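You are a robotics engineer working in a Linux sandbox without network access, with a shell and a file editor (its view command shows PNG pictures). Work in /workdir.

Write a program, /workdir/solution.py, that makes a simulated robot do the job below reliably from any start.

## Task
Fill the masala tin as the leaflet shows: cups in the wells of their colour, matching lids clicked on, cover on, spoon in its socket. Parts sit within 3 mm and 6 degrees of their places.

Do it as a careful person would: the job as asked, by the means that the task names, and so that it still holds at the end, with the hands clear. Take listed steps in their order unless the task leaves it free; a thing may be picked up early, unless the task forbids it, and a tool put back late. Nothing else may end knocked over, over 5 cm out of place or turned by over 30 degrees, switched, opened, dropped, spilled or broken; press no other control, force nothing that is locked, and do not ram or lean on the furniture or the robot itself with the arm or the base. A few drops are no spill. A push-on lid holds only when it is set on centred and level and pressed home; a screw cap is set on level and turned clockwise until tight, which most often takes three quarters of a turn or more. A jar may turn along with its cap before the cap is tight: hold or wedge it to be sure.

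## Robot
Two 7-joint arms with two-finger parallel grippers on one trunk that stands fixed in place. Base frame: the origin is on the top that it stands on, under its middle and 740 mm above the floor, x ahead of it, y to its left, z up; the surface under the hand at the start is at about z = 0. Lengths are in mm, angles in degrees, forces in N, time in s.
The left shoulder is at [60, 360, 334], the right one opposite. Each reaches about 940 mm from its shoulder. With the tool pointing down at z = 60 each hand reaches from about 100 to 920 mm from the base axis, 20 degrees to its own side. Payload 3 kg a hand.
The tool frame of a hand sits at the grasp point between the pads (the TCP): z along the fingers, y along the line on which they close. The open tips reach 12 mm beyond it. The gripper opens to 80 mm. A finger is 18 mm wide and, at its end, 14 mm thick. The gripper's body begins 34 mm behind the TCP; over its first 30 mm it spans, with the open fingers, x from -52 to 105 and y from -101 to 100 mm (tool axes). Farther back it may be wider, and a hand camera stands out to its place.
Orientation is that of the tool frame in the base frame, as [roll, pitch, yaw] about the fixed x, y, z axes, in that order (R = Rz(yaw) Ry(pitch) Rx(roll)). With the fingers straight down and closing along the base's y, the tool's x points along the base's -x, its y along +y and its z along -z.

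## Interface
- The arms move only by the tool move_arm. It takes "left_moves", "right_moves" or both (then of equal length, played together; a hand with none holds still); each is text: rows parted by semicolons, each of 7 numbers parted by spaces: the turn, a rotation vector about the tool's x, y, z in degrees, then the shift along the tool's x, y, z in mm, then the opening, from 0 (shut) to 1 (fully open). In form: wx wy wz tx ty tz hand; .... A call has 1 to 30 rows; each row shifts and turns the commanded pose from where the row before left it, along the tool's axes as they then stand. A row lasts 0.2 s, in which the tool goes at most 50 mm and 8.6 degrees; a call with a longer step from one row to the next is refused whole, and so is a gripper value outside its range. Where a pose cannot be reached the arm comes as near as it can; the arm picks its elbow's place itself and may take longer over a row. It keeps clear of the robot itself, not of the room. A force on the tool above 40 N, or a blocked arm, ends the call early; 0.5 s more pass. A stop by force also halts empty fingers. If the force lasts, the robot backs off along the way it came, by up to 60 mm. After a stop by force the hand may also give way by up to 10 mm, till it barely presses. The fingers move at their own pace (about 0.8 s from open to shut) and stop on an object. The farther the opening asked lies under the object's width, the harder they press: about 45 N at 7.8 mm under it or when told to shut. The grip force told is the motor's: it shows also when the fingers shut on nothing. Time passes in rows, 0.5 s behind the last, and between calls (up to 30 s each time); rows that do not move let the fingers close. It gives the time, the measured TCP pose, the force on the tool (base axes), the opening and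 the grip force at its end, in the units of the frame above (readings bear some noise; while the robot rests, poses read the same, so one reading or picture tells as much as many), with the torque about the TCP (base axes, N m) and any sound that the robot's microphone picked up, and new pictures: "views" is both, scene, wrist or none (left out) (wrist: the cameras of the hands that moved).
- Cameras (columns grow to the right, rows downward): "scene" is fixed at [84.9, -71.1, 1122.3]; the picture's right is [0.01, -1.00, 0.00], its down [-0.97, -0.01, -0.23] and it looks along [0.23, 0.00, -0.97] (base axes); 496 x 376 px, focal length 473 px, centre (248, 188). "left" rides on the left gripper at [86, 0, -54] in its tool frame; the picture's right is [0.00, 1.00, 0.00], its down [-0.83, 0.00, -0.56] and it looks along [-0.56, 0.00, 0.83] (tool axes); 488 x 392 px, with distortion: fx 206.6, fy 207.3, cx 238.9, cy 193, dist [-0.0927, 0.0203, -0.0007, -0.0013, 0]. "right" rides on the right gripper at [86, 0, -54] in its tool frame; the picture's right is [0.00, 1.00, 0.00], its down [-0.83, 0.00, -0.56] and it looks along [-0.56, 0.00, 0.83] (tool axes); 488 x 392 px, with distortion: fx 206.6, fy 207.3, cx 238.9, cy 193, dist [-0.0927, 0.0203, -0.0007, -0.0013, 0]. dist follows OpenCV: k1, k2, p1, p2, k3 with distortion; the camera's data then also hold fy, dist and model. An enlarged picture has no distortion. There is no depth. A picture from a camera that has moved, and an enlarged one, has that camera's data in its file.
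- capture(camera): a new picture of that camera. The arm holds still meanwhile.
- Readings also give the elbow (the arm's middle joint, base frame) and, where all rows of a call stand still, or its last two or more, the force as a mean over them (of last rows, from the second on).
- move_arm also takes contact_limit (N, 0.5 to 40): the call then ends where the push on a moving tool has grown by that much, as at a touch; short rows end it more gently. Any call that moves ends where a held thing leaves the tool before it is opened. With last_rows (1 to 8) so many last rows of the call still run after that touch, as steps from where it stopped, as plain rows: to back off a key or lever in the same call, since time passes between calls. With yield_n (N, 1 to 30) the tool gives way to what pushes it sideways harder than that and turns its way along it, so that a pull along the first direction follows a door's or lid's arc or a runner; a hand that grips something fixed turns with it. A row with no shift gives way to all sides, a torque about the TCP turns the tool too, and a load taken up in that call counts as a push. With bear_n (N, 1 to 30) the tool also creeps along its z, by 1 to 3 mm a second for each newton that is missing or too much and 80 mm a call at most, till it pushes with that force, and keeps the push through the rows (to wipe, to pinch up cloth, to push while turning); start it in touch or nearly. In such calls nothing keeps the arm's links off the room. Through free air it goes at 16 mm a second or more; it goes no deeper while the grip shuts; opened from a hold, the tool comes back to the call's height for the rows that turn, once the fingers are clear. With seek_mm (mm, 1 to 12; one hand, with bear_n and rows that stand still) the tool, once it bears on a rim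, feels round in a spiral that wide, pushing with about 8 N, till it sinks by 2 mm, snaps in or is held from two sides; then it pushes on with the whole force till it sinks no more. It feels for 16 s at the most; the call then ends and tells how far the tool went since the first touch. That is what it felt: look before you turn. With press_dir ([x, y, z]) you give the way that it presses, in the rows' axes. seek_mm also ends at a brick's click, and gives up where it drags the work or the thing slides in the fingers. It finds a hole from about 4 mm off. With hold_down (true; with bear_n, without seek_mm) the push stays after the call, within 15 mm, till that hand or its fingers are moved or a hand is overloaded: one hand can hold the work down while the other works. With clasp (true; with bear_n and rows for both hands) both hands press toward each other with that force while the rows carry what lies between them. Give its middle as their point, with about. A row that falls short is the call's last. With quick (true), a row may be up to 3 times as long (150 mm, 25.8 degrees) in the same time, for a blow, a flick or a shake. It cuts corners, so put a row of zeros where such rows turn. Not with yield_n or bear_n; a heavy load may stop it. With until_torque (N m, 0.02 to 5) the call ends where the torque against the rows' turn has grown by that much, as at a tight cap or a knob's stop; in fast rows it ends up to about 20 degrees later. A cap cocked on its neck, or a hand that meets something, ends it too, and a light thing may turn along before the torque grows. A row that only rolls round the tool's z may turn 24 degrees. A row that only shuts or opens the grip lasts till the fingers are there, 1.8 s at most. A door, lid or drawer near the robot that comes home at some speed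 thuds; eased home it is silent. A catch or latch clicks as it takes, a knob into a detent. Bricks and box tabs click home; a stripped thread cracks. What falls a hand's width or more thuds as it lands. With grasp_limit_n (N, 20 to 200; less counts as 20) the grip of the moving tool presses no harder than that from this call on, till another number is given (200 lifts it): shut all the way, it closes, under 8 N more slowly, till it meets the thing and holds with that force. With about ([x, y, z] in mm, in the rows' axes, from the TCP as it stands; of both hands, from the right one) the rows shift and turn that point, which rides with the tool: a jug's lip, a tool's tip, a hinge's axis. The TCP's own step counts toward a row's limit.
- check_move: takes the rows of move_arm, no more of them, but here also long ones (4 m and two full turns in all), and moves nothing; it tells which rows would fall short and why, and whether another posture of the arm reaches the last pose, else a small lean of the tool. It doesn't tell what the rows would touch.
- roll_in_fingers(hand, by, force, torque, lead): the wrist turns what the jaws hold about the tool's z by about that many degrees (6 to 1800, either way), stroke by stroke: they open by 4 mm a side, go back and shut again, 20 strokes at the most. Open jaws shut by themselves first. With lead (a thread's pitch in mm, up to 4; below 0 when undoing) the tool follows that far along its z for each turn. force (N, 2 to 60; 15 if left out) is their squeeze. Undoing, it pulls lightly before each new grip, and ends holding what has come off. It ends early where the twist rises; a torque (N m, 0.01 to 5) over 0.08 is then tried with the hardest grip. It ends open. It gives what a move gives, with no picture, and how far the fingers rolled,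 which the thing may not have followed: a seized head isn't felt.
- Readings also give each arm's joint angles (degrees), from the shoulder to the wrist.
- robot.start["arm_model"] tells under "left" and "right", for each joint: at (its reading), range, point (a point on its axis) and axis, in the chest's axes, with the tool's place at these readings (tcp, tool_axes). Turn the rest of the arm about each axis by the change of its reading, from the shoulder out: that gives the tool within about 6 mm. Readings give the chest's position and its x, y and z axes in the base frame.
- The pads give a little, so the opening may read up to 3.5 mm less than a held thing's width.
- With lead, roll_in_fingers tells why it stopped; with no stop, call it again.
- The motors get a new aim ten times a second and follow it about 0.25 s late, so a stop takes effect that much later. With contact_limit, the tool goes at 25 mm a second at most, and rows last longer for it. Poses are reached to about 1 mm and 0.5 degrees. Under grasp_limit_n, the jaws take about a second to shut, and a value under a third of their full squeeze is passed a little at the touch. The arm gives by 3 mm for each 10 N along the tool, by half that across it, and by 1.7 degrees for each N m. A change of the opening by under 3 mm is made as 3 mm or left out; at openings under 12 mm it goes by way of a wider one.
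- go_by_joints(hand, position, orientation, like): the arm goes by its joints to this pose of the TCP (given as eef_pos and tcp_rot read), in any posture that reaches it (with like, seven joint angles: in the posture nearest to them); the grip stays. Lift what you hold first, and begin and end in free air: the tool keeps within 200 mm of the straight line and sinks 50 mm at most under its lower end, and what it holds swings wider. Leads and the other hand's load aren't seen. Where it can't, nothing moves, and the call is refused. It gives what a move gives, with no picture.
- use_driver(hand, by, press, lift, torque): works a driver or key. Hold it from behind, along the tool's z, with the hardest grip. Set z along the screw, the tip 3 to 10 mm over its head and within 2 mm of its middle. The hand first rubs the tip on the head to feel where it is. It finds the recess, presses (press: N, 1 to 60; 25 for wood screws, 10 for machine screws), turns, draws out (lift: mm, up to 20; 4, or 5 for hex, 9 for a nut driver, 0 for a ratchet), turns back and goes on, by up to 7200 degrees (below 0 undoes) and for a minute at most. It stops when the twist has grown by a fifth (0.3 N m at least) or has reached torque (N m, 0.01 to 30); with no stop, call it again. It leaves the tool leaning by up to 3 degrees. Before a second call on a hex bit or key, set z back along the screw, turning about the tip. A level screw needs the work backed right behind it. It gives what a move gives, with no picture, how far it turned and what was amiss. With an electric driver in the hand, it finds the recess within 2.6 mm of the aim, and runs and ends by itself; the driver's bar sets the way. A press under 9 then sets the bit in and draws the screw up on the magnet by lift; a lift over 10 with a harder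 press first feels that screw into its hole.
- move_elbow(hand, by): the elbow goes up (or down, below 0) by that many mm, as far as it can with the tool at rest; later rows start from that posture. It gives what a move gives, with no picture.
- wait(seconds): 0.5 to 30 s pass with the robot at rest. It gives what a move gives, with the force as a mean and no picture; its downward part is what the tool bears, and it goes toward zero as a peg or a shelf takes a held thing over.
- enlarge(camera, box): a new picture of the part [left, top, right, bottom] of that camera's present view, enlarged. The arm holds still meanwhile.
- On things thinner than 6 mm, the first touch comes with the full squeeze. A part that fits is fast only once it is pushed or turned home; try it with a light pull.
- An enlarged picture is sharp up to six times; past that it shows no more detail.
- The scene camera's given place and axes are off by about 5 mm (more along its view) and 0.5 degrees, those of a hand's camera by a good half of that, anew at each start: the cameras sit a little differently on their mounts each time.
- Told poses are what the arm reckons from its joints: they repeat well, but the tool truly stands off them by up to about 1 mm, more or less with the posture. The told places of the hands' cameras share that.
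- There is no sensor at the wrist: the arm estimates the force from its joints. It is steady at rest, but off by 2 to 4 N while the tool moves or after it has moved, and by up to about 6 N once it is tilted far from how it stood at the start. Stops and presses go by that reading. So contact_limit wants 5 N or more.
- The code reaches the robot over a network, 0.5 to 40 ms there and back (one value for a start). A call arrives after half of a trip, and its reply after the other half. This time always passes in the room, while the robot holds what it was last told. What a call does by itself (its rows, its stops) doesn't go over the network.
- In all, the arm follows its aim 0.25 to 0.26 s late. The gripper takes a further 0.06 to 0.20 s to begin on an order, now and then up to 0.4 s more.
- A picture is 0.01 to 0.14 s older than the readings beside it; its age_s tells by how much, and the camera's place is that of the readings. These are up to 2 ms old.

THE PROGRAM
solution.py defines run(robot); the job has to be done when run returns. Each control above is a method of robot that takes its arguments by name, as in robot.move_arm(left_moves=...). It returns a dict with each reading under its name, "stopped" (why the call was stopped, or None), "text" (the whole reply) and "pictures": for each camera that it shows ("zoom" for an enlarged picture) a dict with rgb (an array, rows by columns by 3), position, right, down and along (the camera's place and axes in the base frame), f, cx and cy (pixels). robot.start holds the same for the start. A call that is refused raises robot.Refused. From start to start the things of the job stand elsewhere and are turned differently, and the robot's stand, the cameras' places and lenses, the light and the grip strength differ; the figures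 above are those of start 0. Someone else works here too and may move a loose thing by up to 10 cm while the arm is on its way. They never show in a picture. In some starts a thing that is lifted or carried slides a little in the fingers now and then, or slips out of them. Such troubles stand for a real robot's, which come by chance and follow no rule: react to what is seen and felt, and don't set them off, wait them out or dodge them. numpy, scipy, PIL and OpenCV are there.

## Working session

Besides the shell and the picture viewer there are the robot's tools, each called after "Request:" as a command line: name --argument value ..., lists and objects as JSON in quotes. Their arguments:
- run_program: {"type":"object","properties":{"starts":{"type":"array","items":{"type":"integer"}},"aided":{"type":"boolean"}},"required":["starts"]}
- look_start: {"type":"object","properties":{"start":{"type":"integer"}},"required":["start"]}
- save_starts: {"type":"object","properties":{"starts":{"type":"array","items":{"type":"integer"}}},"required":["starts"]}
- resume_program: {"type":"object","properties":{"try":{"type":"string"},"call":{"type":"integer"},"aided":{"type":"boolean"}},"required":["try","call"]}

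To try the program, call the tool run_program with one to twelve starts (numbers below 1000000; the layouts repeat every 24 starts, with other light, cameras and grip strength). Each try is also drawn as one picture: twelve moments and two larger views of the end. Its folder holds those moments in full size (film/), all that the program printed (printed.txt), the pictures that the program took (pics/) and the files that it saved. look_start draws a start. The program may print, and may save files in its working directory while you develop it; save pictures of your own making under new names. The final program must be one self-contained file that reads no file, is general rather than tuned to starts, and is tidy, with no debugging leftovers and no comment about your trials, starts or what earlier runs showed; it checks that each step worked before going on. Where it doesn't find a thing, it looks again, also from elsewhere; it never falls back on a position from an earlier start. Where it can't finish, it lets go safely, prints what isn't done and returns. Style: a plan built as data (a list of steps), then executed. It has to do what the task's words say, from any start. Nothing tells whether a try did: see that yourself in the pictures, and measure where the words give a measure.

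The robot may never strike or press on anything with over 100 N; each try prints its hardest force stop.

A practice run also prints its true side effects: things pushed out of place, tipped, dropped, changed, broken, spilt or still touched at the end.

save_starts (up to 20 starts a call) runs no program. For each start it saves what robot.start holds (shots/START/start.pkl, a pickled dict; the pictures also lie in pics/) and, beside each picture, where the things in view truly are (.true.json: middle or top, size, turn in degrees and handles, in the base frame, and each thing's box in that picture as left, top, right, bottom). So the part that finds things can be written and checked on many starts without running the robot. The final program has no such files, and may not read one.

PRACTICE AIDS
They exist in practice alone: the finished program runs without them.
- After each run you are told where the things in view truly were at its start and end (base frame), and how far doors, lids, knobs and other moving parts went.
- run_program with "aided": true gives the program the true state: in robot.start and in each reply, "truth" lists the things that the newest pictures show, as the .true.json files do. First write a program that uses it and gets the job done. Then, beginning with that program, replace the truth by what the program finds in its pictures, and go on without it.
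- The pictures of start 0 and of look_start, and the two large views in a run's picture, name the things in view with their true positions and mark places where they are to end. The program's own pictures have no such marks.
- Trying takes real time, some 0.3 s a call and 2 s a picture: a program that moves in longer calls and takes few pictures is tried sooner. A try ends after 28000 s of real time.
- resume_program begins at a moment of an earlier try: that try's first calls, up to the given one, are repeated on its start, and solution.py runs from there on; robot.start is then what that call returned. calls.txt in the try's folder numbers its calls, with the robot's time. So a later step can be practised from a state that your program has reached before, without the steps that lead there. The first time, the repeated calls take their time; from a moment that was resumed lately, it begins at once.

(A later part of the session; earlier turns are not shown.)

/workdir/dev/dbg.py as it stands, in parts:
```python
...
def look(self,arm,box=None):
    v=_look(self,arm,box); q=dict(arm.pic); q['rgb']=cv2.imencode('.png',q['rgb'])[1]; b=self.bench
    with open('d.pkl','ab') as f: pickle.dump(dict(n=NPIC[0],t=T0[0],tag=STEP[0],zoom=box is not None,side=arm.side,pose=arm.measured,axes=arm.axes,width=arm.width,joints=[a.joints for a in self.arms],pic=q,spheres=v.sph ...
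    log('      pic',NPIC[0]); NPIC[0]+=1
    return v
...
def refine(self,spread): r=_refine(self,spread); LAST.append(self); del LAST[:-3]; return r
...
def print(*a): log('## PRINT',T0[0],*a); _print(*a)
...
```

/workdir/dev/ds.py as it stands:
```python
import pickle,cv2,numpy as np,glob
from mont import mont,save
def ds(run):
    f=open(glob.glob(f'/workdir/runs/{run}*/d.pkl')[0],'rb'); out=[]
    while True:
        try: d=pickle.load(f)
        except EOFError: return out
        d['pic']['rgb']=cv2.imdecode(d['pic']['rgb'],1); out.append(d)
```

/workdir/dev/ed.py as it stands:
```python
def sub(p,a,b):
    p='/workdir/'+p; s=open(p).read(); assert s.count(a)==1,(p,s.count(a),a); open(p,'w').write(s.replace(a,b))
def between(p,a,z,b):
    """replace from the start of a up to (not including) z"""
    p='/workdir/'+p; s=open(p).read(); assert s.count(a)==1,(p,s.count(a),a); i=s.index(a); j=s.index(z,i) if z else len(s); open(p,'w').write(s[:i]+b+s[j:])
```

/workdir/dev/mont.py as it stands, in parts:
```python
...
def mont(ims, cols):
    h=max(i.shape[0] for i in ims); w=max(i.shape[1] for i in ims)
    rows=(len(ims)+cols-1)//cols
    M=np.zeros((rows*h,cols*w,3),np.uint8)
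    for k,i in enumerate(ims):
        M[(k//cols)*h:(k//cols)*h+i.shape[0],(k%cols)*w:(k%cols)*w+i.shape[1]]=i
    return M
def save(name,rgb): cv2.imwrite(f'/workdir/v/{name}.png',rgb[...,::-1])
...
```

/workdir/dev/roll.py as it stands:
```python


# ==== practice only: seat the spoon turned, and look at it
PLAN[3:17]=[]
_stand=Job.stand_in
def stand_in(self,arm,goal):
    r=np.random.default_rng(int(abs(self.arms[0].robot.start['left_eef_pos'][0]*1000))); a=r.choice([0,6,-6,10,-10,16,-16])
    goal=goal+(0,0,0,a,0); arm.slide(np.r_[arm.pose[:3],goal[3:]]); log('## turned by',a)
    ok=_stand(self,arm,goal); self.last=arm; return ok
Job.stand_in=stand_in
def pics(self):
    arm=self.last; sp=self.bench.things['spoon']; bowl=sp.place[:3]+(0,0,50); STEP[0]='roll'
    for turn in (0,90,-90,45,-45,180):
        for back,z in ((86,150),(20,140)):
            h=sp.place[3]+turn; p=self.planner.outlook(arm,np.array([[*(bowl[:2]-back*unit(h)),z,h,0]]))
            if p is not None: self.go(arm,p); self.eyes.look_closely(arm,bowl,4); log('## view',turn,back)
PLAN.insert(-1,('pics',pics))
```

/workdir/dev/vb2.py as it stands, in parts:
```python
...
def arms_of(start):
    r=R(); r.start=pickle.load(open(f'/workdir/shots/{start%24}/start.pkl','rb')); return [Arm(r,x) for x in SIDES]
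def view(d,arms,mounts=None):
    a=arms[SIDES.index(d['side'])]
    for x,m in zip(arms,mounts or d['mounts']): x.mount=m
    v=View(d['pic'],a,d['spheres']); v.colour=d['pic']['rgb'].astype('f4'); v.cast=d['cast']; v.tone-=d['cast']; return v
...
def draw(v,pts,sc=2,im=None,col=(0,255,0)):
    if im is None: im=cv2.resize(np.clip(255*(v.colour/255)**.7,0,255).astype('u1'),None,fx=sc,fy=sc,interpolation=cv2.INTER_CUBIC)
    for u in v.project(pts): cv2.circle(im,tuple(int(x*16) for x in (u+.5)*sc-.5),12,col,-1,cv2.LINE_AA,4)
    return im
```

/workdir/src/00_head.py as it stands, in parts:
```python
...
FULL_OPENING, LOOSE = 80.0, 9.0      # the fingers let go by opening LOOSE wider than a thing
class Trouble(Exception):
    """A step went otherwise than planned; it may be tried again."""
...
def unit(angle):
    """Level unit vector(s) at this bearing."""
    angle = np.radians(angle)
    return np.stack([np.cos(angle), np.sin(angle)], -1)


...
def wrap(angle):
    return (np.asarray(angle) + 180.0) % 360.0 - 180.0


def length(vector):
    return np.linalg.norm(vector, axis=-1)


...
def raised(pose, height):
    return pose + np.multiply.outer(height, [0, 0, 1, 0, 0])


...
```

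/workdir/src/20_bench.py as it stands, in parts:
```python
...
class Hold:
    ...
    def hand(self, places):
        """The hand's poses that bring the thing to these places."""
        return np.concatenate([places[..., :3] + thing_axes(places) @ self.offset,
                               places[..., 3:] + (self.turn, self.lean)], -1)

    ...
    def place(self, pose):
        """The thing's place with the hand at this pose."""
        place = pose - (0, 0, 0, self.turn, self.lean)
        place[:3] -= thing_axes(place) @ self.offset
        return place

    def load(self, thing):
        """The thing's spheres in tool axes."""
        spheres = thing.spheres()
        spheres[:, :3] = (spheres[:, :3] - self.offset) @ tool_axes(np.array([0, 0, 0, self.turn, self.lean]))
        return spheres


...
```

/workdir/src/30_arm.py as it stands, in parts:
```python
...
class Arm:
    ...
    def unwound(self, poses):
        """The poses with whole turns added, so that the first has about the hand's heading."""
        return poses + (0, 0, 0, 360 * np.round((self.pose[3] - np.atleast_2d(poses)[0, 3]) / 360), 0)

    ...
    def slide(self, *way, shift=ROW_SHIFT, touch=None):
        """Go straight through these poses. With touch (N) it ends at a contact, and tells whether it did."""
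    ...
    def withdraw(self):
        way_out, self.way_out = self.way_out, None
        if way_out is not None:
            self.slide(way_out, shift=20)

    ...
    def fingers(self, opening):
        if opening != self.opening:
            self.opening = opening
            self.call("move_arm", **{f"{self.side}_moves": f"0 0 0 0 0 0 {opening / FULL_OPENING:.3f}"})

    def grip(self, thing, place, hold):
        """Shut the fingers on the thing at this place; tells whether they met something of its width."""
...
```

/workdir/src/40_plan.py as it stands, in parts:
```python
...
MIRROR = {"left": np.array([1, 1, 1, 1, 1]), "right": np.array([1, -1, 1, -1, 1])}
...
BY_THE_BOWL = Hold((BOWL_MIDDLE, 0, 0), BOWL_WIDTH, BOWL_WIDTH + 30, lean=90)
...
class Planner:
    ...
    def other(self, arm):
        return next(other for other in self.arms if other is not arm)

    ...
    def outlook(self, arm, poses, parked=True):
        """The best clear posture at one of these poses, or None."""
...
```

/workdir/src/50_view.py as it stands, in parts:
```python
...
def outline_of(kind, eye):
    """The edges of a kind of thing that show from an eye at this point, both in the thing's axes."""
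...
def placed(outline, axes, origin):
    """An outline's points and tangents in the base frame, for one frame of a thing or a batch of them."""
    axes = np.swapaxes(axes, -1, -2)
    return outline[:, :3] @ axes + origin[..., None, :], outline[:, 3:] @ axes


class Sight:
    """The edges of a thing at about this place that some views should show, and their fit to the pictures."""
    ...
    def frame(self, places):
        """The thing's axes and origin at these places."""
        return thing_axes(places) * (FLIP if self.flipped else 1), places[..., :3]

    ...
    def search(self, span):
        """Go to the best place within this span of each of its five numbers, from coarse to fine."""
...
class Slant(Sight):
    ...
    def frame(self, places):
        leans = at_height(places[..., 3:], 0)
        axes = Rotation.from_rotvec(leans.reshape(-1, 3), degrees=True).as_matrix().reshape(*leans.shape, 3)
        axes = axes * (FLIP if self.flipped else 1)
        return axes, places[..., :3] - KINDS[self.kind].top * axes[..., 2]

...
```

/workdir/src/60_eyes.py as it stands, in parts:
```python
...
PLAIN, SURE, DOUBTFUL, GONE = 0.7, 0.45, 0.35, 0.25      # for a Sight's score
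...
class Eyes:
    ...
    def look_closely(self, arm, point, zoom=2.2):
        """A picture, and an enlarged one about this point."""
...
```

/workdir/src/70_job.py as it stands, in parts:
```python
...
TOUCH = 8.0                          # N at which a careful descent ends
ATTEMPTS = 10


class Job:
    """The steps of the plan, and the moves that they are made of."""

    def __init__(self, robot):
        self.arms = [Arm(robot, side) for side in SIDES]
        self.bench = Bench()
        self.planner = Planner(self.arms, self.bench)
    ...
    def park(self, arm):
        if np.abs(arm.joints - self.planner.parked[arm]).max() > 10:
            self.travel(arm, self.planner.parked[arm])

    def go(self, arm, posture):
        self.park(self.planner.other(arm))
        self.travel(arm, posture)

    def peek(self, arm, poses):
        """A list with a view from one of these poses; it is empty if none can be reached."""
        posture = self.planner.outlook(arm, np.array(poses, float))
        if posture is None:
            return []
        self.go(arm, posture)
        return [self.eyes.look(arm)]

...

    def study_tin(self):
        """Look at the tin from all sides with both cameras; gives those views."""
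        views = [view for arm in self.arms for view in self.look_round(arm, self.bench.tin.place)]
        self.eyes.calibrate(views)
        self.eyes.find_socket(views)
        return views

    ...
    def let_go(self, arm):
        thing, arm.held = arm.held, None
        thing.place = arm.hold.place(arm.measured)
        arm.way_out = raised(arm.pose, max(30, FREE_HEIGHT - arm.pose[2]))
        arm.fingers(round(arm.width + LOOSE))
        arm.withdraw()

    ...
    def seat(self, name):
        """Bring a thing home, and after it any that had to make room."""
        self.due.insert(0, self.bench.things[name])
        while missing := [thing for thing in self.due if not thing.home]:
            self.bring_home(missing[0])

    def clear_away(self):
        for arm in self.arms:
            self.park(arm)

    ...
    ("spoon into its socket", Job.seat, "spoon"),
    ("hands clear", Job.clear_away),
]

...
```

View /workdir/v/a.png

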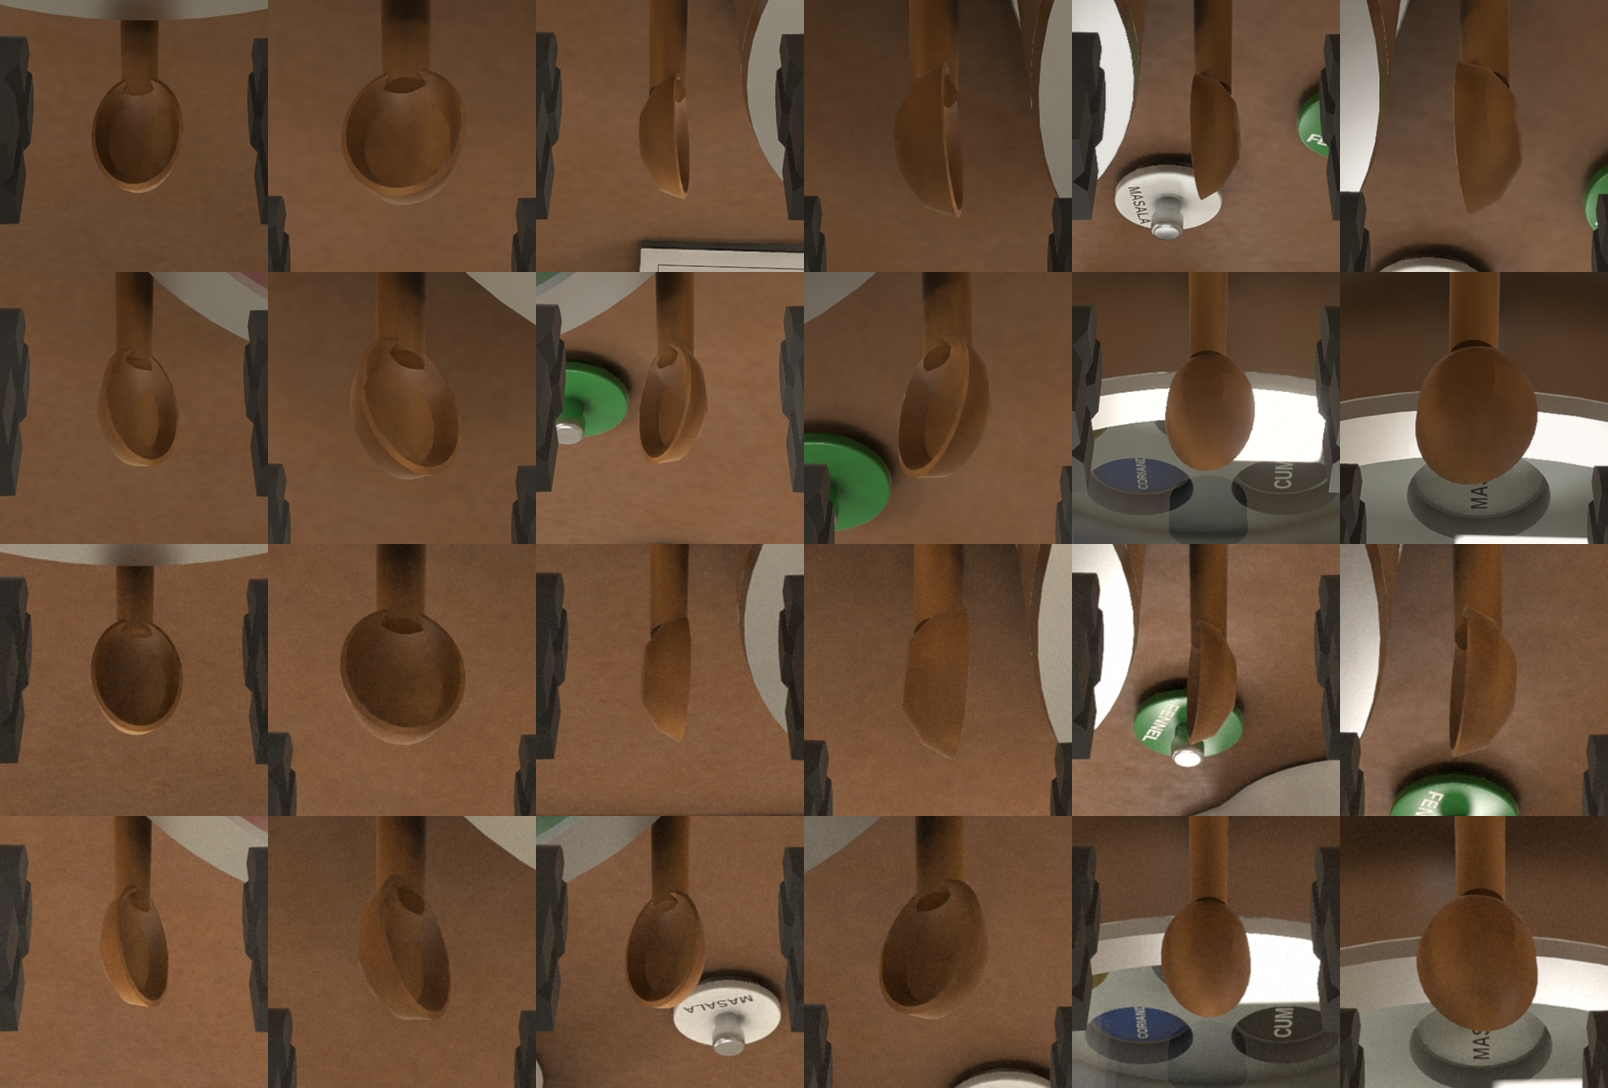

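```bash
cd /workdir && cat > dev/q5.py <<'E'
from vb2 import *
ims=[]
for run,D in pickle.load(open('/tmp/roll.pkl','rb')):
    A=arms_of(int(run[9:])); p=D[0]['things']['spoon'][0]; true=wrap(D[-1]['truth']['spoon']['yaw']-p[3]).round(); out=[]
    def get(turns,z,wide=False):
        V=[]
        for w,d in zip(D[::2],D[1::2]):
            if any(abs(wrap(d['pose'][3]-p[3]-t))<3 for t in turns) and abs(d['pose'][2]-z)<3:
                v=view(d,A); v.tone-=w['cast']; V+=[v]+[view(w,A)]*wide
        return V
    for V in (get((45,-45),140),get((45,-45),150),get((45,-45),140,True),get((0,),140),get((0,45,-45),140),get((45,),140)):
        s=Sight(V,'spoon',p).search((2,2,2,24,0)).refine((2,2,2,10,1)); out.append(f'{s.place[3]-p[3]-true:5.1f} ({s.score:.2f})')
    print(run,true,*out)
    V=get((45,-45),140); s=Sight(V,'spoon',p).search((2,2,2,24,0)).refine((2,2,2,10,1))
    for v in V:
        ax,o=s.frame(s.place); ims.append(draw(v,placed(outline_of('spoon',(v.eye-o)@ax),ax,o)[0],1)[60:-60,130:-130])
save('a',mont(ims,7))
E
dev/py q5.py
```

```text
032_start41 10.0  -1.4 (0.58)  -1.4 (0.54)  -2.1 (0.52)  -4.5 (0.53)  -1.7 (0.54)  -3.3 (0.58)
032_start42 7.0  -0.8 (0.63)  -1.6 (0.59)  -1.8 (0.56)  -0.5 (0.65)  -2.7 (0.59)  -3.6 (0.60)
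032_start43 14.0  -0.0 (0.66)   1.0 (0.60)   1.1 (0.59)   1.0 (0.66)   0.6 (0.66)  -1.0 (0.66)
032_start44 16.0  -0.3 (0.67)  -2.7 (0.56)   0.0 (0.59)  -4.5 (0.58)  -0.6 (0.65)  -4.2 (0.66)
032_start46 -10.0   0.0 (0.61)  -0.6 (0.56)  -0.0 (0.55)   0.5 (0.61)   0.0 (0.59)  -0.7 (0.62)
032_start47 1.0  -1.4 (0.59)  -2.7 (0.56)  -1.2 (0.51)   0.4 (0.58)  -1.5 (0.56)  -2.2 (0.58)
032_start50 6.0  -2.0 (0.62)  -4.5 (0.54)  -2.7 (0.54)  -0.6 (0.56)  -2.3 (0.57)  -2.0 (0.60)
```

View /workdir/v/a.png

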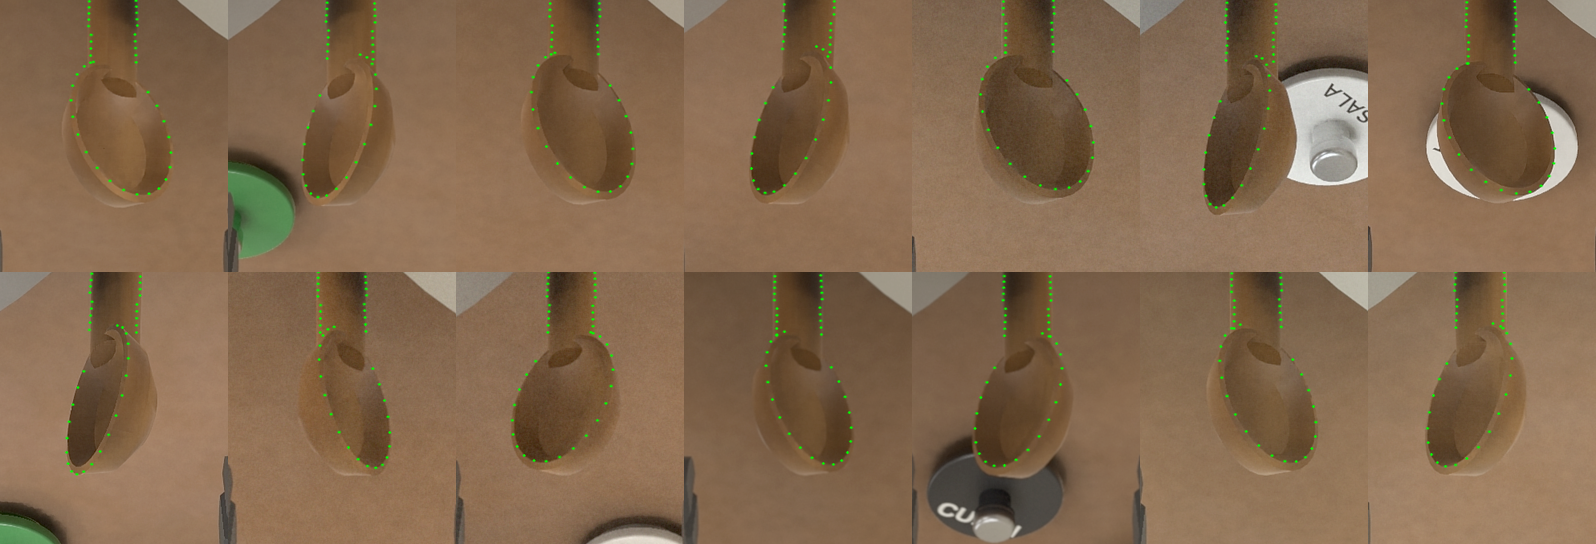

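```bash
cd /workdir && cat > dev/e.py <<'E'
from ed import *
between('src/70_job.py','    def peek(self','    def study_tin(','''    def stand_at(self, arm, poses):
        """Go to the best of these poses; tells whether one could be reached."""
        posture = self.planner.outlook(arm, np.array(poses, float))
        if posture is not None:
            self.go(arm, posture)
        return posture is not None

    def survey(self, stations):
        views = []
        for arm in self.arms:
            self.park(self.planner.other(arm))
            arm.fingers(FULL_OPENING)
            views += [self.eyes.look(arm) for x, y, z, headings, pitch in stations
                      if self.stand_at(arm, [(x, y, z, heading, pitch) * MIRROR[arm.side] for heading in headings])]
        return views

    def look_round(self, arm, point, headings=(0, 90, 180, 270), height=130):
        """Views of a point from these sides."""
        arm.fingers(FULL_OPENING)
        return [self.eyes.look(arm) for heading in headings if self.stand_at(arm, outlooks(point, heading, height))]

''')
sub('src/70_job.py','''ATTEMPTS = 10

''','''ATTEMPTS = 10


def outlooks(point, heading, height):
    """Poses from which a hand's camera looks down at a point from about this side, the best first."""
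    return [(*(point[:2] - 20 * unit(heading + turn)), height + rise, heading + turn, 0)
            for rise in (0, 50, 100) for turn in (0, 20, -20)]

''')
sub('src/70_job.py','''    def clear_away(self):''','''    def square_up(self, name):
        """Look at the standing spoon's bowl from two sides, and turn it in its socket till it faces the right way."""
        spoon = self.bench.things[name]
        self.seat(name)
        arm, home = min(self.arms, key=lambda arm: length((arm.measured - spoon.place)[:2])), self.bench.home(spoon)
        bowl = BY_THE_BOWL.hand(home)
        arm.fingers(BY_THE_BOWL.opening)
        for _ in range(3):
            views = [self.eyes.look_closely(arm, bowl[:3], 4)[1] for side in (45, -45)
                     if self.stand_at(arm, outlooks(bowl, bowl[3] + side, 140))]
            if not views:
                return
            sight = Sight(views, "spoon", home).search((2, 2, 2, 28, 0)).refine((2, 2, 2, 10, 1))
            grasp, turn = BY_THE_BOWL.hand(sight.place) * (1, 1, 1, 1, 0), home[3] - sight.place[3]
            if sight.score < DOUBTFUL or abs(turn) < 4 or not self.stand_at(arm, [raised(grasp, 46)]):
                return
            arm.way_out = arm.pose
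            if not arm.slide(arm.unwound(grasp), touch=TOUCH) and arm.grip(spoon, sight.place, BY_THE_BOWL):
                spoon.home = False
                arm.slide(arm.pose + (0, 0, 0, turn, 0))
                self.let_go(arm)
                spoon.home = True
            arm.withdraw()
            arm.fingers(BY_THE_BOWL.opening)

    def clear_away(self):''')
sub('src/70_job.py','''    ("hands clear", Job.clear_away),
]''','''    ("spoon facing as shown", Job.square_up, "spoon"),
    ("hands clear", Job.clear_away),
]''')
between('dev/roll.py','def pics(',None,'''FAIL=[]
_aim=Job.aim
def aim(self,arm):
    if arm.held.kind=='spoon' and not FAIL and int(abs(self.arms[0].robot.start['left_eef_pos'][0]*1000))%200<100: FAIL.append(1); raise Trouble('test of put-away')
    return _aim(self,arm)
Job.aim=aim
''')
E
dev/py e.py; dev/mk.sh dev/dbg.py dev/roll.py
```

```text
(no output)
```

Request:
run_program --starts '[41,45,46,47,50,44]' --aided true

```text
start 41: the program ran to its end; ended at 245 s after 158 calls; force stops 0; side effects: none; picture: runs/033_start41/film.png
truly, at the start (base frame, mm): masala tin base middle [366.0, 84.0, 18.0], turned -87.0 degrees; masala cup middle [403.0, 377.0, 21.0], turned -37.0 degrees; turmeric cup middle [226.0, 278.0, 21.0], turned 104.0 degrees; chilli cup middle [223.0, 506.0, 21.0], turned -166.0 degrees; fennel cup middle [431.0, 283.0, 21.0], turned 14.0 degrees; mustard cup middle [558.0, 229.0, 21.0], turned -131.0 degrees; cumin cup middle [544.0, 308.0, 21.0], turned 172.0 degrees; coriander cup middle [308.0, 388.0, 21.0], turned -63.0 degrees; masala tin cover middle [442.0, -250.0, 43.0], turned 7.0 degrees; spice spoon middle [539.0, 112.0, 6.0], turned -134.0 degrees; masala lid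 middle [184.0, -19.0, 12.0], turned -171.0 degrees; turmeric lid middle [528.0, 426.0, 12.0], turned -130.0 degrees; chilli lid middle [433.0, 453.0, 12.0], turned -92.0 degrees; fennel lid middle [248.0, -99.0, 12.0], turned -109.0 degrees; mustard lid middle [443.0, 548.0, 12.0], turned -74.0 degrees; cumin lid middle [161.0, -251.0, 12.0], turned 80.0 degrees
truly, at the end (base frame, mm): masala tin base middle [366.0, 84.0, 18.0], turned -87.0 degrees; masala cup middle [403.0, 377.0, 21.0], turned -37.0 degrees; turmeric cup middle [226.0, 278.0, 21.0], turned 104.0 degrees; chilli cup middle [223.0, 506.0, 21.0], turned -166.0 degrees; fennel cup middle [431.0, 283.0, 21.0], turned 14.0 degrees; mustard cup middle [558.0, 229.0, 21.0], turned -131.0 degrees; cumin cup middle [544.0, 308.0, 21.0], turned 172.0 degrees; coriander cup middle [308.0, 388.0, 21.0], turned -63.0 degrees; masala tin cover middle [365.0, 100.0, 59.0], turned 10.0 degrees; spice spoon middle [370.0, -33.0, 57.0], turned -85.0 degrees; masala lid middle [184.0, -19.0, 12.0], turned -171.0 degrees; turmeric lid middle [528.0, 426.0, 12.0], turned -130.0 degrees; chilli lid middle [433.0, 453.0, 12.0], turned -92.0 degrees; fennel lid middle [248.0, -99.0, 12.0], turned -109.0 degrees; mustard lid middle [443.0, 548.0, 12.0], turned -74.0 degrees; cumin lid middle [161.0, -251.0, 12.0], turned 80.0 degrees
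lay the spoon ready: not where it was: spoon
The masala tin is filled and closed.

start 45: the program ran to its end; ended at 291 s after 164 calls; force stops 0; side effects: none; picture: runs/033_start45/film.png
truly, at the start (base frame, mm): masala tin base middle [337.0, -54.0, 18.0], turned -95.0 degrees; masala cup middle [460.0, 402.0, 21.0], turned 113.0 degrees; turmeric cup middle [263.0, 198.0, 21.0], turned 15.0 degrees; chilli cup middle [510.0, 199.0, 21.0], turned 81.0 degrees; fennel cup middle [377.0, 267.0, 21.0], turned -139.0 degrees; mustard cup middle [49.0, 150.0, 21.0], turned -50.0 degrees; cumin cup middle [488.0, -250.0, 21.0], turned 34.0 degrees; coriander cup middle [508.0, 114.0, 21.0], turned 167.0 degrees; masala tin cover middle [474.0, -429.0, 43.0], turned -81.0 degrees; spice spoon middle [555.0, -10.0, 6.0], turned -155.0 degrees; masala lid middle [295.0, -257.0, 12.0], turned -2.0 degrees; turmeric lid middle [248.0, 385.0, 12.0], turned -98.0 degrees; chilli lid middle [143.0, 238.0, 12.0], turned -35.0 degrees; fennel lid middle [140.0, -246.0, 12.0], turned 124.0 degrees; mustard lid middle [296.0, 306.0, 12.0], turned -71.0 degrees; cumin lid middle [146.0, -79.0, 12.0], turned 26.0 degrees
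truly, at the end (base frame, mm): masala tin base middle [337.0, -54.0, 18.0], turned -95.0 degrees; masala cup middle [460.0, 402.0, 21.0], turned 113.0 degrees; turmeric cup middle [263.0, 198.0, 21.0], turned 15.0 degrees; chilli cup middle [510.0, 199.0, 21.0], turned 81.0 degrees; fennel cup middle [377.0, 267.0, 21.0], turned -139.0 degrees; mustard cup middle [49.0, 150.0, 21.0], turned -50.0 degrees; cumin cup middle [488.0, -250.0, 21.0], turned 34.0 degrees; coriander cup middle [508.0, 114.0, 21.0], turned 167.0 degrees; masala tin cover middle [338.0, -38.0, 59.0], turned -85.0 degrees; spice spoon middle [327.0, -170.0, 57.0], turned -95.0 degrees; masala lid middle [295.0, -257.0, 12.0], turned -2.0 degrees; turmeric lid middle [248.0, 385.0, 12.0], turned -98.0 degrees; chilli lid middle [143.0, 238.0, 12.0], turned -35.0 degrees; fennel lid middle [140.0, -246.0, 12.0], turned 124.0 degrees; mustard lid middle [296.0, 306.0, 12.0], turned -71.0 degrees; cumin lid middle [146.0, -79.0, 12.0], turned 26.0 degrees
cover onto the tin: not where it was: cover
spoon into its socket: test of put-away
The masala tin is filled and closed.

start 46: the program ran to its end; ended at 197 s after 118 calls; force stops 0; side effects: none; picture: runs/033_start46/film.png
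truly, at the start (base frame, mm): masala tin base middle [343.0, -175.0, 18.0], turned -91.0 degrees; masala cup middle [307.0, 288.0, 21.0], turned -64.0 degrees; turmeric cup middle [571.0, 173.0, 21.0], turned 155.0 degrees; chilli cup middle [121.0, 27.0, 21.0], turned 119.0 degrees; fennel cup middle [456.0, 64.0, 21.0], turned -30.0 degrees; mustard cup middle [88.0, 222.0, 21.0], turned 178.0 degrees; cumin cup middle [503.0, -42.0, 21.0], turned -8.0 degrees; coriander cup middle [359.0, 47.0, 21.0], turned 53.0 degrees; masala tin cover middle [428.0, -493.0, 43.0], turned -15.0 degrees; spice spoon middle [550.0, -167.0, 6.0], turned -138.0 degrees; masala lid middle [224.0, -435.0, 12.0], turned 152.0 degrees; turmeric lid middle [169.0, -161.0, 12.0], turned 70.0 degrees; chilli lid middle [348.0, 166.0, 12.0], turned -19.0 degrees; fennel lid middle [173.0, -277.0, 12.0], turned 155.0 degrees; mustard lid middle [418.0, 268.0, 12.0], turned 130.0 degrees; cumin lid middle [150.0, -642.0, 12.0], turned 123.0 degrees
truly, at the end (base frame, mm): masala tin base middle [343.0, -175.0, 18.0], turned -91.0 degrees; masala cup middle [307.0, 288.0, 21.0], turned -64.0 degrees; turmeric cup middle [571.0, 173.0, 21.0], turned 155.0 degrees; chilli cup middle [121.0, 27.0, 21.0], turned 119.0 degrees; fennel cup middle [456.0, 64.0, 21.0], turned -30.0 degrees; mustard cup middle [88.0, 222.0, 21.0], turned 178.0 degrees; cumin cup middle [503.0, -42.0, 21.0], turned -8.0 degrees; coriander cup middle [359.0, 47.0, 21.0], turned 53.0 degrees; masala tin cover middle [345.0, -160.0, 59.0], turned -16.0 degrees; spice spoon middle [341.0, -292.0, 57.0], turned -91.0 degrees; masala lid middle [224.0, -435.0, 12.0], turned 152.0 degrees; turmeric lid middle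 [169.0, -161.0, 12.0], turned 70.0 degrees; chilli lid middle [348.0, 166.0, 12.0], turned -19.0 degrees; fennel lid middle [173.0, -277.0, 12.0], turned 155.0 degrees; mustard lid middle [418.0, 268.0, 12.0], turned 130.0 degrees; cumin lid middle [150.0, -642.0, 12.0], turned 123.0 degrees
The masala tin is filled and closed.

start 47: the program ran to its end; ended at 312 s after 195 calls; force stops 0; side effects: none; picture: runs/033_start47/film.png
truly, at the start (base frame, mm): masala tin base middle [370.0, -226.0, 18.0], turned -89.0 degrees; masala cup middle [553.0, -80.0, 21.0], turned 22.0 degrees; turmeric cup middle [566.0, 62.0, 21.0], turned -79.0 degrees; chilli cup middle [129.0, 193.0, 21.0], turned 116.0 degrees; fennel cup middle [330.0, -33.0, 21.0], turned -78.0 degrees; mustard cup middle [435.0, -10.0, 21.0], turned 84.0 degrees; cumin cup middle [445.0, 286.0, 21.0], turned -84.0 degrees; coriander cup middle [445.0, 81.0, 21.0], turned 81.0 degrees; masala tin cover middle [479.0, -579.0, 43.0], turned -174.0 degrees; spice spoon middle [532.0, -291.0, 6.0], turned -143.0 degrees; masala lid middle [179.0, -324.0, 12.0], turned -55.0 degrees; turmeric lid middle [279.0, 111.0, 12.0], turned -102.0 degrees; chilli lid middle [180.0, 0.0, 12.0], turned -58.0 degrees; fennel lid middle [273.0, -525.0, 12.0], turned 134.0 degrees; mustard lid middle [449.0, 164.0, 12.0], turned -99.0 degrees; cumin lid middle [270.0, -431.0, 12.0], turned -72.0 degrees
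truly, at the end (base frame, mm): masala tin base middle [370.0, -226.0, 18.0], turned -89.0 degrees; masala cup middle [553.0, -80.0, 21.0], turned 22.0 degrees; turmeric cup middle [566.0, 62.0, 21.0], turned -79.0 degrees; chilli cup middle [129.0, 193.0, 21.0], turned 116.0 degrees; fennel cup middle [330.0, -33.0, 21.0], turned -78.0 degrees; mustard cup middle [435.0, -10.0, 21.0], turned 84.0 degrees; cumin cup middle [445.0, 286.0, 21.0], turned -84.0 degrees; coriander cup middle [445.0, 81.0, 21.0], turned 81.0 degrees; masala tin cover middle [371.0, -211.0, 59.0], turned -174.0 degrees; spice spoon middle [373.0, -344.0, 57.0], turned -87.0 degrees; masala lid middle [179.0, -324.0, 12.0], turned -55.0 degrees; turmeric lid middle [279.0, 111.0, 12.0], turned -102.0 degrees; chilli lid middle [180.0, 0.0, 12.0], turned -58.0 degrees; fennel lid middle [273.0, -525.0, 12.0], turned 134.0 degrees; mustard lid middle [449.0, 164.0, 12.0], turned -99.0 degrees; cumin lid middle [270.0, -431.0, 12.0], turned -72.0 degrees
spoon into its socket: test of put-away
spoon into its socket: the left arm was held up: out of reach
The masala tin is filled and closed.

start 50: the program ran to its end; ended at 465 s after 311 calls; force stops 0; side effects: none; picture: runs/033_start50/film.png
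truly, at the start (base frame, mm): masala tin base middle [306.0, -226.0, 18.0], turned -83.0 degrees; masala cup middle [405.0, 168.0, 21.0], turned -110.0 degrees; turmeric cup middle [365.0, 5.0, 21.0], turned 81.0 degrees; chilli cup middle [364.0, 253.0, 21.0], turned -16.0 degrees; fennel cup middle [510.0, -64.0, 21.0], turned -177.0 degrees; mustard cup middle [125.0, 12.0, 21.0], turned 179.0 degrees; cumin cup middle [454.0, 27.0, 21.0], turned -38.0 degrees; coriander cup middle [540.0, 87.0, 21.0], turned -60.0 degrees; masala tin cover middle [427.0, -556.0, 43.0], turned 177.0 degrees; spice spoon middle [512.0, -195.0, 6.0], turned -153.0 degrees; masala lid middle [493.0, -330.0, 12.0], turned 115.0 degrees; turmeric lid middle [189.0, 168.0, 12.0], turned -117.0 degrees; chilli lid middle [225.0, -29.0, 12.0], turned 51.0 degrees; mustard lid middle [224.0, 282.0, 12.0], turned -139.0 degrees; cumin lid middle [232.0, -555.0, 12.0], turned 8.0 degrees; coriander lid middle [211.0, 78.0, 12.0], turned -124.0 degrees
truly, at the end (base frame, mm): masala tin base middle [306.0, -226.0, 18.0], turned -83.0 degrees; masala cup middle [405.0, 168.0, 21.0], turned -110.0 degrees; turmeric cup middle [365.0, 5.0, 21.0], turned 81.0 degrees; chilli cup middle [364.0, 253.0, 21.0], turned -16.0 degrees; fennel cup middle [510.0, -64.0, 21.0], turned -177.0 degrees; mustard cup middle [125.0, 12.0, 21.0], turned 179.0 degrees; cumin cup middle [454.0, 27.0, 21.0], turned -38.0 degrees; coriander cup middle [540.0, 87.0, 21.0], turned -60.0 degrees; masala tin cover middle [306.0, -212.0, 59.0], turned -57.0 degrees; spice spoon middle [321.0, -343.0, 57.0], turned -78.0 degrees; masala lid middle [493.0, -330.0, 12.0], turned 115.0 degrees; turmeric lid middle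 [189.0, 168.0, 12.0], turned -117.0 degrees; chilli lid middle [225.0, -29.0, 12.0], turned 51.0 degrees; fennel lid middle [80.0, -500.0, 12.0], turned -87.0 degrees; mustard lid middle [224.0, 282.0, 12.0], turned -139.0 degrees; cumin lid middle [232.0, -555.0, 12.0], turned 8.0 degrees
spoon into its socket: test of put-away
spoon into its socket: the spoon isn't where it was
spoon into its socket: no room to take the spoon that way
spoon into its socket: the spoon wasn't between the fingers
The masala tin is filled and closed.

start 44: the program ran to its end; ended at 191 s after 115 calls; force stops 0; side effects: none; picture: runs/033_start44/film.png
truly, at the start (base frame, mm): masala tin base middle [370.0, -96.0, 18.0], turned -92.0 degrees; masala cup middle [535.0, 82.0, 21.0], turned -176.0 degrees; turmeric cup middle [43.0, 234.0, 21.0], turned 156.0 degrees; chilli cup middle [374.0, 338.0, 21.0], turned 109.0 degrees; fennel cup middle [201.0, 213.0, 21.0], turned -69.0 degrees; mustard cup middle [421.0, 182.0, 21.0], turned -46.0 degrees; cumin cup middle [533.0, 354.0, 21.0], turned 18.0 degrees; coriander cup middle [425.0, 92.0, 21.0], turned 116.0 degrees; masala tin cover middle [444.0, -492.0, 43.0], turned -119.0 degrees; spice spoon middle [549.0, -43.0, 6.0], turned 169.0 degrees; masala lid middle [433.0, -280.0, 12.0], turned -97.0 degrees; turmeric lid middle [292.0, 208.0, 12.0], turned -126.0 degrees; chilli lid middle [167.0, -27.0, 12.0], turned -107.0 degrees; fennel lid middle [206.0, -298.0, 12.0], turned -77.0 degrees; mustard lid middle [183.0, 114.0, 12.0], turned 113.0 degrees; cumin lid middle [135.0, -162.0, 12.0], turned 93.0 degrees
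truly, at the end (base frame, mm): masala tin base middle [370.0, -96.0, 18.0], turned -92.0 degrees; masala cup middle [535.0, 82.0, 21.0], turned -176.0 degrees; turmeric cup middle [43.0, 234.0, 21.0], turned 156.0 degrees; chilli cup middle [374.0, 338.0, 21.0], turned 109.0 degrees; fennel cup middle [201.0, 213.0, 21.0], turned -69.0 degrees; mustard cup middle [421.0, 182.0, 21.0], turned -46.0 degrees; cumin cup middle [533.0, 354.0, 21.0], turned 18.0 degrees; coriander cup middle [425.0, 92.0, 21.0], turned 116.0 degrees; masala tin cover middle [371.0, -82.0, 59.0], turned -120.0 degrees; spice spoon middle [365.0, -213.0, 57.0], turned -92.0 degrees; masala lid middle [433.0, -280.0, 12.0], turned -97.0 degrees; turmeric lid middle [292.0, 208.0, 12.0], turned -126.0 degrees; chilli lid middle [167.0, -27.0, 12.0], turned -107.0 degrees; fennel lid middle [206.0, -298.0, 12.0], turned -77.0 degrees; mustard lid middle [183.0, 114.0, 12.0], turned 113.0 degrees; cumin lid middle [135.0, -162.0, 12.0], turned 93.0 degrees
The masala tin is filled and closed.
```

```bash
cd /workdir && grep -n -A8 'test of put' runs/033_start47/log.txt | cut -c1-230; echo; grep -n -B4 -A6 'out of reach$' runs/033_start47/log.txt | cut -c1-250; echo ==50; sed -n '/test of put/,$p' runs/033_start50/log.txt | grep -v -e '^       *pic' -e 'go_b' | cut -c1-190 | awk 'NR<12 || !/^      /' | head -50
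```

```text
123:## PRINT 174.90 spoon into its socket: test of put-away
124-      l move 178.50 [263.4,-174.3,180.4,214.4,25.5] F [1.4,-1.0,-0.7] w 21.50  ['left hand out of reach, approached as far as the arm can: row 14 (row 14: the arm would meet the other arm; short by 17.0 mm and 5.0 degrees)']
125-## PRINT 178.50 spoon into its socket: the left arm was held up: out of reach
126-      l move 181.00 [266.6,-2.8,107.7,224.5,41.6] F [-0.5,-1.3,1.0] w 21.50  
127-      l move 184.50 [266.1,-2.6,33.7,224.6,41.6] F [1.5,-1.2,0.5] w 21.50 {'contact_limit': 8.0} 
128-      l move 186.20 [266.2,-2.7,15.9,224.5,41.6] F [1.2,-1.4,1.1] w 21.50 {'contact_limit': 6} 
129-      l move 187.60 [266.2,-2.9,16.2,224.6,41.6] F [1.0,-1.2,0.7] w 30.40  
130-      l move 189.10 [266.3,-2.9,103.9,224.6,41.5] F [1.5,-1.7,-1.5] w 30.40  
131-      l move 190.40 [266.4,-2.9,103.9,224.6,41.7] F [1.9,-2.6,-1.1] w 80.00  

121-      l move 174.20 [373.1,-331.0,189.5,276.2,1.5] F [-0.6,-1.1,0.8] w 21.50  
122-      l move 174.90 [370.4,-342.6,188.3,270.3,-0.0] F [0.3,-0.2,0.0] w 21.50  
123-## PRINT 174.90 spoon into its socket: test of put-away
124-      l move 178.50 [263.4,-174.3,180.4,214.4,25.5] F [1.4,-1.0,-0.7] w 21.50  ['left hand out of reach, approached as far as the arm can: row 14 (row 14: the arm would meet the other arm; short by 17.0 mm and 5.0 degrees)']
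125:## PRINT 178.50 spoon into its socket: the left arm was held up: out of reach
126-      l move 181.00 [266.6,-2.8,107.7,224.5,41.6] F [-0.5,-1.3,1.0] w 21.50  
127-      l move 184.50 [266.1,-2.6,33.7,224.6,41.6] F [1.5,-1.2,0.5] w 21.50 {'contact_limit': 8.0} 
128-      l move 186.20 [266.2,-2.7,15.9,224.5,41.6] F [1.2,-1.4,1.1] w 21.50 {'contact_limit': 6} 
129-      l move 187.60 [266.2,-2.9,16.2,224.6,41.6] F [1.0,-1.2,0.7] w 30.40  
130-      l move 189.10 [266.3,-2.9,103.9,224.6,41.5] F [1.5,-1.7,-1.5] w 30.40  
131-      l move 190.40 [266.4,-2.9,103.9,224.6,41.7] F [1.9,-2.6,-1.1] w 80.00  
==50
## PRINT 205.30 spoon into its socket: test of put-away
      l move 206.10 [319.2,-341.4,191.2,276.3,0.0] F [2.3,0.2,-1.5] w 21.20  
      l move 209.60 [318.2,-341.3,127.9,276.3,0.0] F [0.1,-1.6,0.9] w 21.20 {'contact_limit': 8.0} ["stopped in row 15 (left hand): the force on the tool changed by as much as was asked; the
      l move 211.10 [318.2,-341.3,127.9,276.3,0.0] F [0.1,-1.3,0.1] w 30.20  
      l move 212.00 [318.8,-341.0,158.0,276.3,0.0] F [1.5,-2.8,-2.3] w 30.20  
      l move 213.30 [318.8,-341.0,158.0,276.3,0.0] F [1.4,-2.9,-2.4] w 80.00  
      r move 223.20 [340.0,-500.3,600.2,-24.9,0.0] F [0.7,0.9,0.5] w 80.00  
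#  find None 3s ['spoon:[ 346. -388.    6.] [  8.4  -4.8 -17. ] tilt 113.0 yaw 137.0']
   plan aside 8s True
#  take spoon right [345.9,-388.1,6.0,301.1,0.0] lean 30 turn 0 h 301.08 merit 42.15 to [470.0,-450.0,15.0,315.0,30.0]
      r move 241.40 [410.3,-480.0,340.1,-0.0,34.1] F [-0.6,3.1,1.1] w 46.00  
    confirm spoon True 0.50 0.12 by [-9.0,9.4,0.0,-7.1] err [ -2.    3.8 -17. ] tilt 113.0 yaw 137.0
    confirm masala lid True 0.90 0.12 by [1.3,-0.8,0.0,0.0] err [1.1 0.8 0. ] tilt 0
##  confirm spoon False 0.34 0.17 by [3.7,-4.5,0.0,-0.2] err [ -2.    3.8 -17. ] tilt 113.0 yaw 137.0
## PRINT 247.70 spoon into its socket: the spoon isn't where it was
#  find None 3s ['spoon:[ 347. -392.    6.] [  9.6  -8.6 -17. ] tilt 113.0 yaw 137.0']
   plan aside 8s True
#  take spoon right [347.4,-391.7,6.0,299.4,0.0] lean 15 turn 0 h 319.35 merit 21.05 to [470.0,-450.0,14.5,315.0,15.0]
    confirm spoon True 0.49 0.08 by [-2.8,8.6,0.0,-8.9] err [  5.   -0.8 -17. ] tilt 113.0 yaw 137.0
    confirm masala lid True 0.86 0.09 by [1.0,0.6,0.0,0.0] err [2.1 1.5 0. ] tilt 0
## PRINT 283.20 spoon into its socket: no room to take the spoon that way
#  take spoon right [344.6,-383.1,6.0,290.4,0.0] lean 30 turn 0 h 250.44 merit -14.50 to [410.0,-420.0,15.0,225.0,30.0]
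    confirm spoon True 0.50 0.11 by [-7.8,3.9,0.0,3.4] err [ -2.2   3.4 -17. ] tilt 113.0 yaw 137.0
    confirm masala lid True 0.90 0.12 by [-1.4,0.1,0.0,0.0] err [0.7 1.5 0. ] tilt 0
    confirm spoon True 0.46 0.08 by [-1.7,-5.5,0.0,0.1] err [ -3.8  -2.2 -17. ] tilt 113.0 yaw 137.0
## PRINT 301.20 spoon into its socket: the spoon wasn't between the fingers
#  find None 3s ['spoon:[ 336. -389.    6.] [ 0.4 -0.2  0. ] tilt 90.0 yaw 62.0']
   plan aside 9s True
#  take spoon right [336.3,-388.8,6.0,261.5,0.0] lean 15 turn 0 h 241.46 merit 25.55 to [470.0,-450.0,14.5,180.0,15.0]
    confirm spoon True 0.68 0.11 by [-1.6,1.7,0.0,0.9] err [-1.   1.5  0. ] tilt 90.0 yaw 62.0
    confirm spoon True 0.75 0.17 by [-0.2,-1.9,0.0,0.1] err [-1.2 -0.5  0. ] tilt 90.0 yaw 62.0
#  take spoon right [470.2,-450.2,6.0,180.3,0.0] lean 0.00 turn 0.00 h 180.31 merit 51.74 to [450.0,-25.7,205.7,90.0,-45.0]
    confirm spoon True 0.83 0.14 by [0.7,-0.2,0.0,-0.4] err [-0.6  1.6  0. ] tilt 90.0 yaw 108.0
    confirm masala lid True 0.86 0.08 by [-0.8,1.9,0.0,0.0] err [-0.1  3.4  0. ] tilt 0
    confirm spoon True 0.85 0.19 by [-2.0,-0.1,0.0,-0.2] err [-2.5  1.5  0. ] tilt 90.0 yaw 108.0
    in hand False [0.63, 0.47, 0.63] [0.2,-2.1,0.3,0.0,-0.8] err [-1.   0.7  2.1] tilt 45.0 yaw 91.0
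    in hand False [0.63, 0.54, 0.52] [-0.1,1.0,-0.5,0.0,-0.1] err [0.2 2.7 1.8] tilt 1.0 yaw -83.0
    confirm tin True 0.78 0.00 by [2.3,0.5,0.0,0.0] err [2.3 1.8 0. ] tilt 0
## turned by 6
#  lower True dz 1.54 dxy [-0.0,-0.5] snap False
#   is_home spoon True 0.73 [-0.2,0.3] err [-0.7  0.9 -0.5] tilt 1.0 yaw -77.0
# STEP spoon facing as shown 418.10
# STEP hands clear 459.50
## PRINT 465.40 The masala tin is filled and closed.
# END 465.40 ['tin:[2.3 1.8 0. ] tilt 0', 'cover:[0.5 2.2 0. ] tilt 0', 'spoon:[-0.3  1.3 -0.1] tilt 0.0 yaw -78.0']
```

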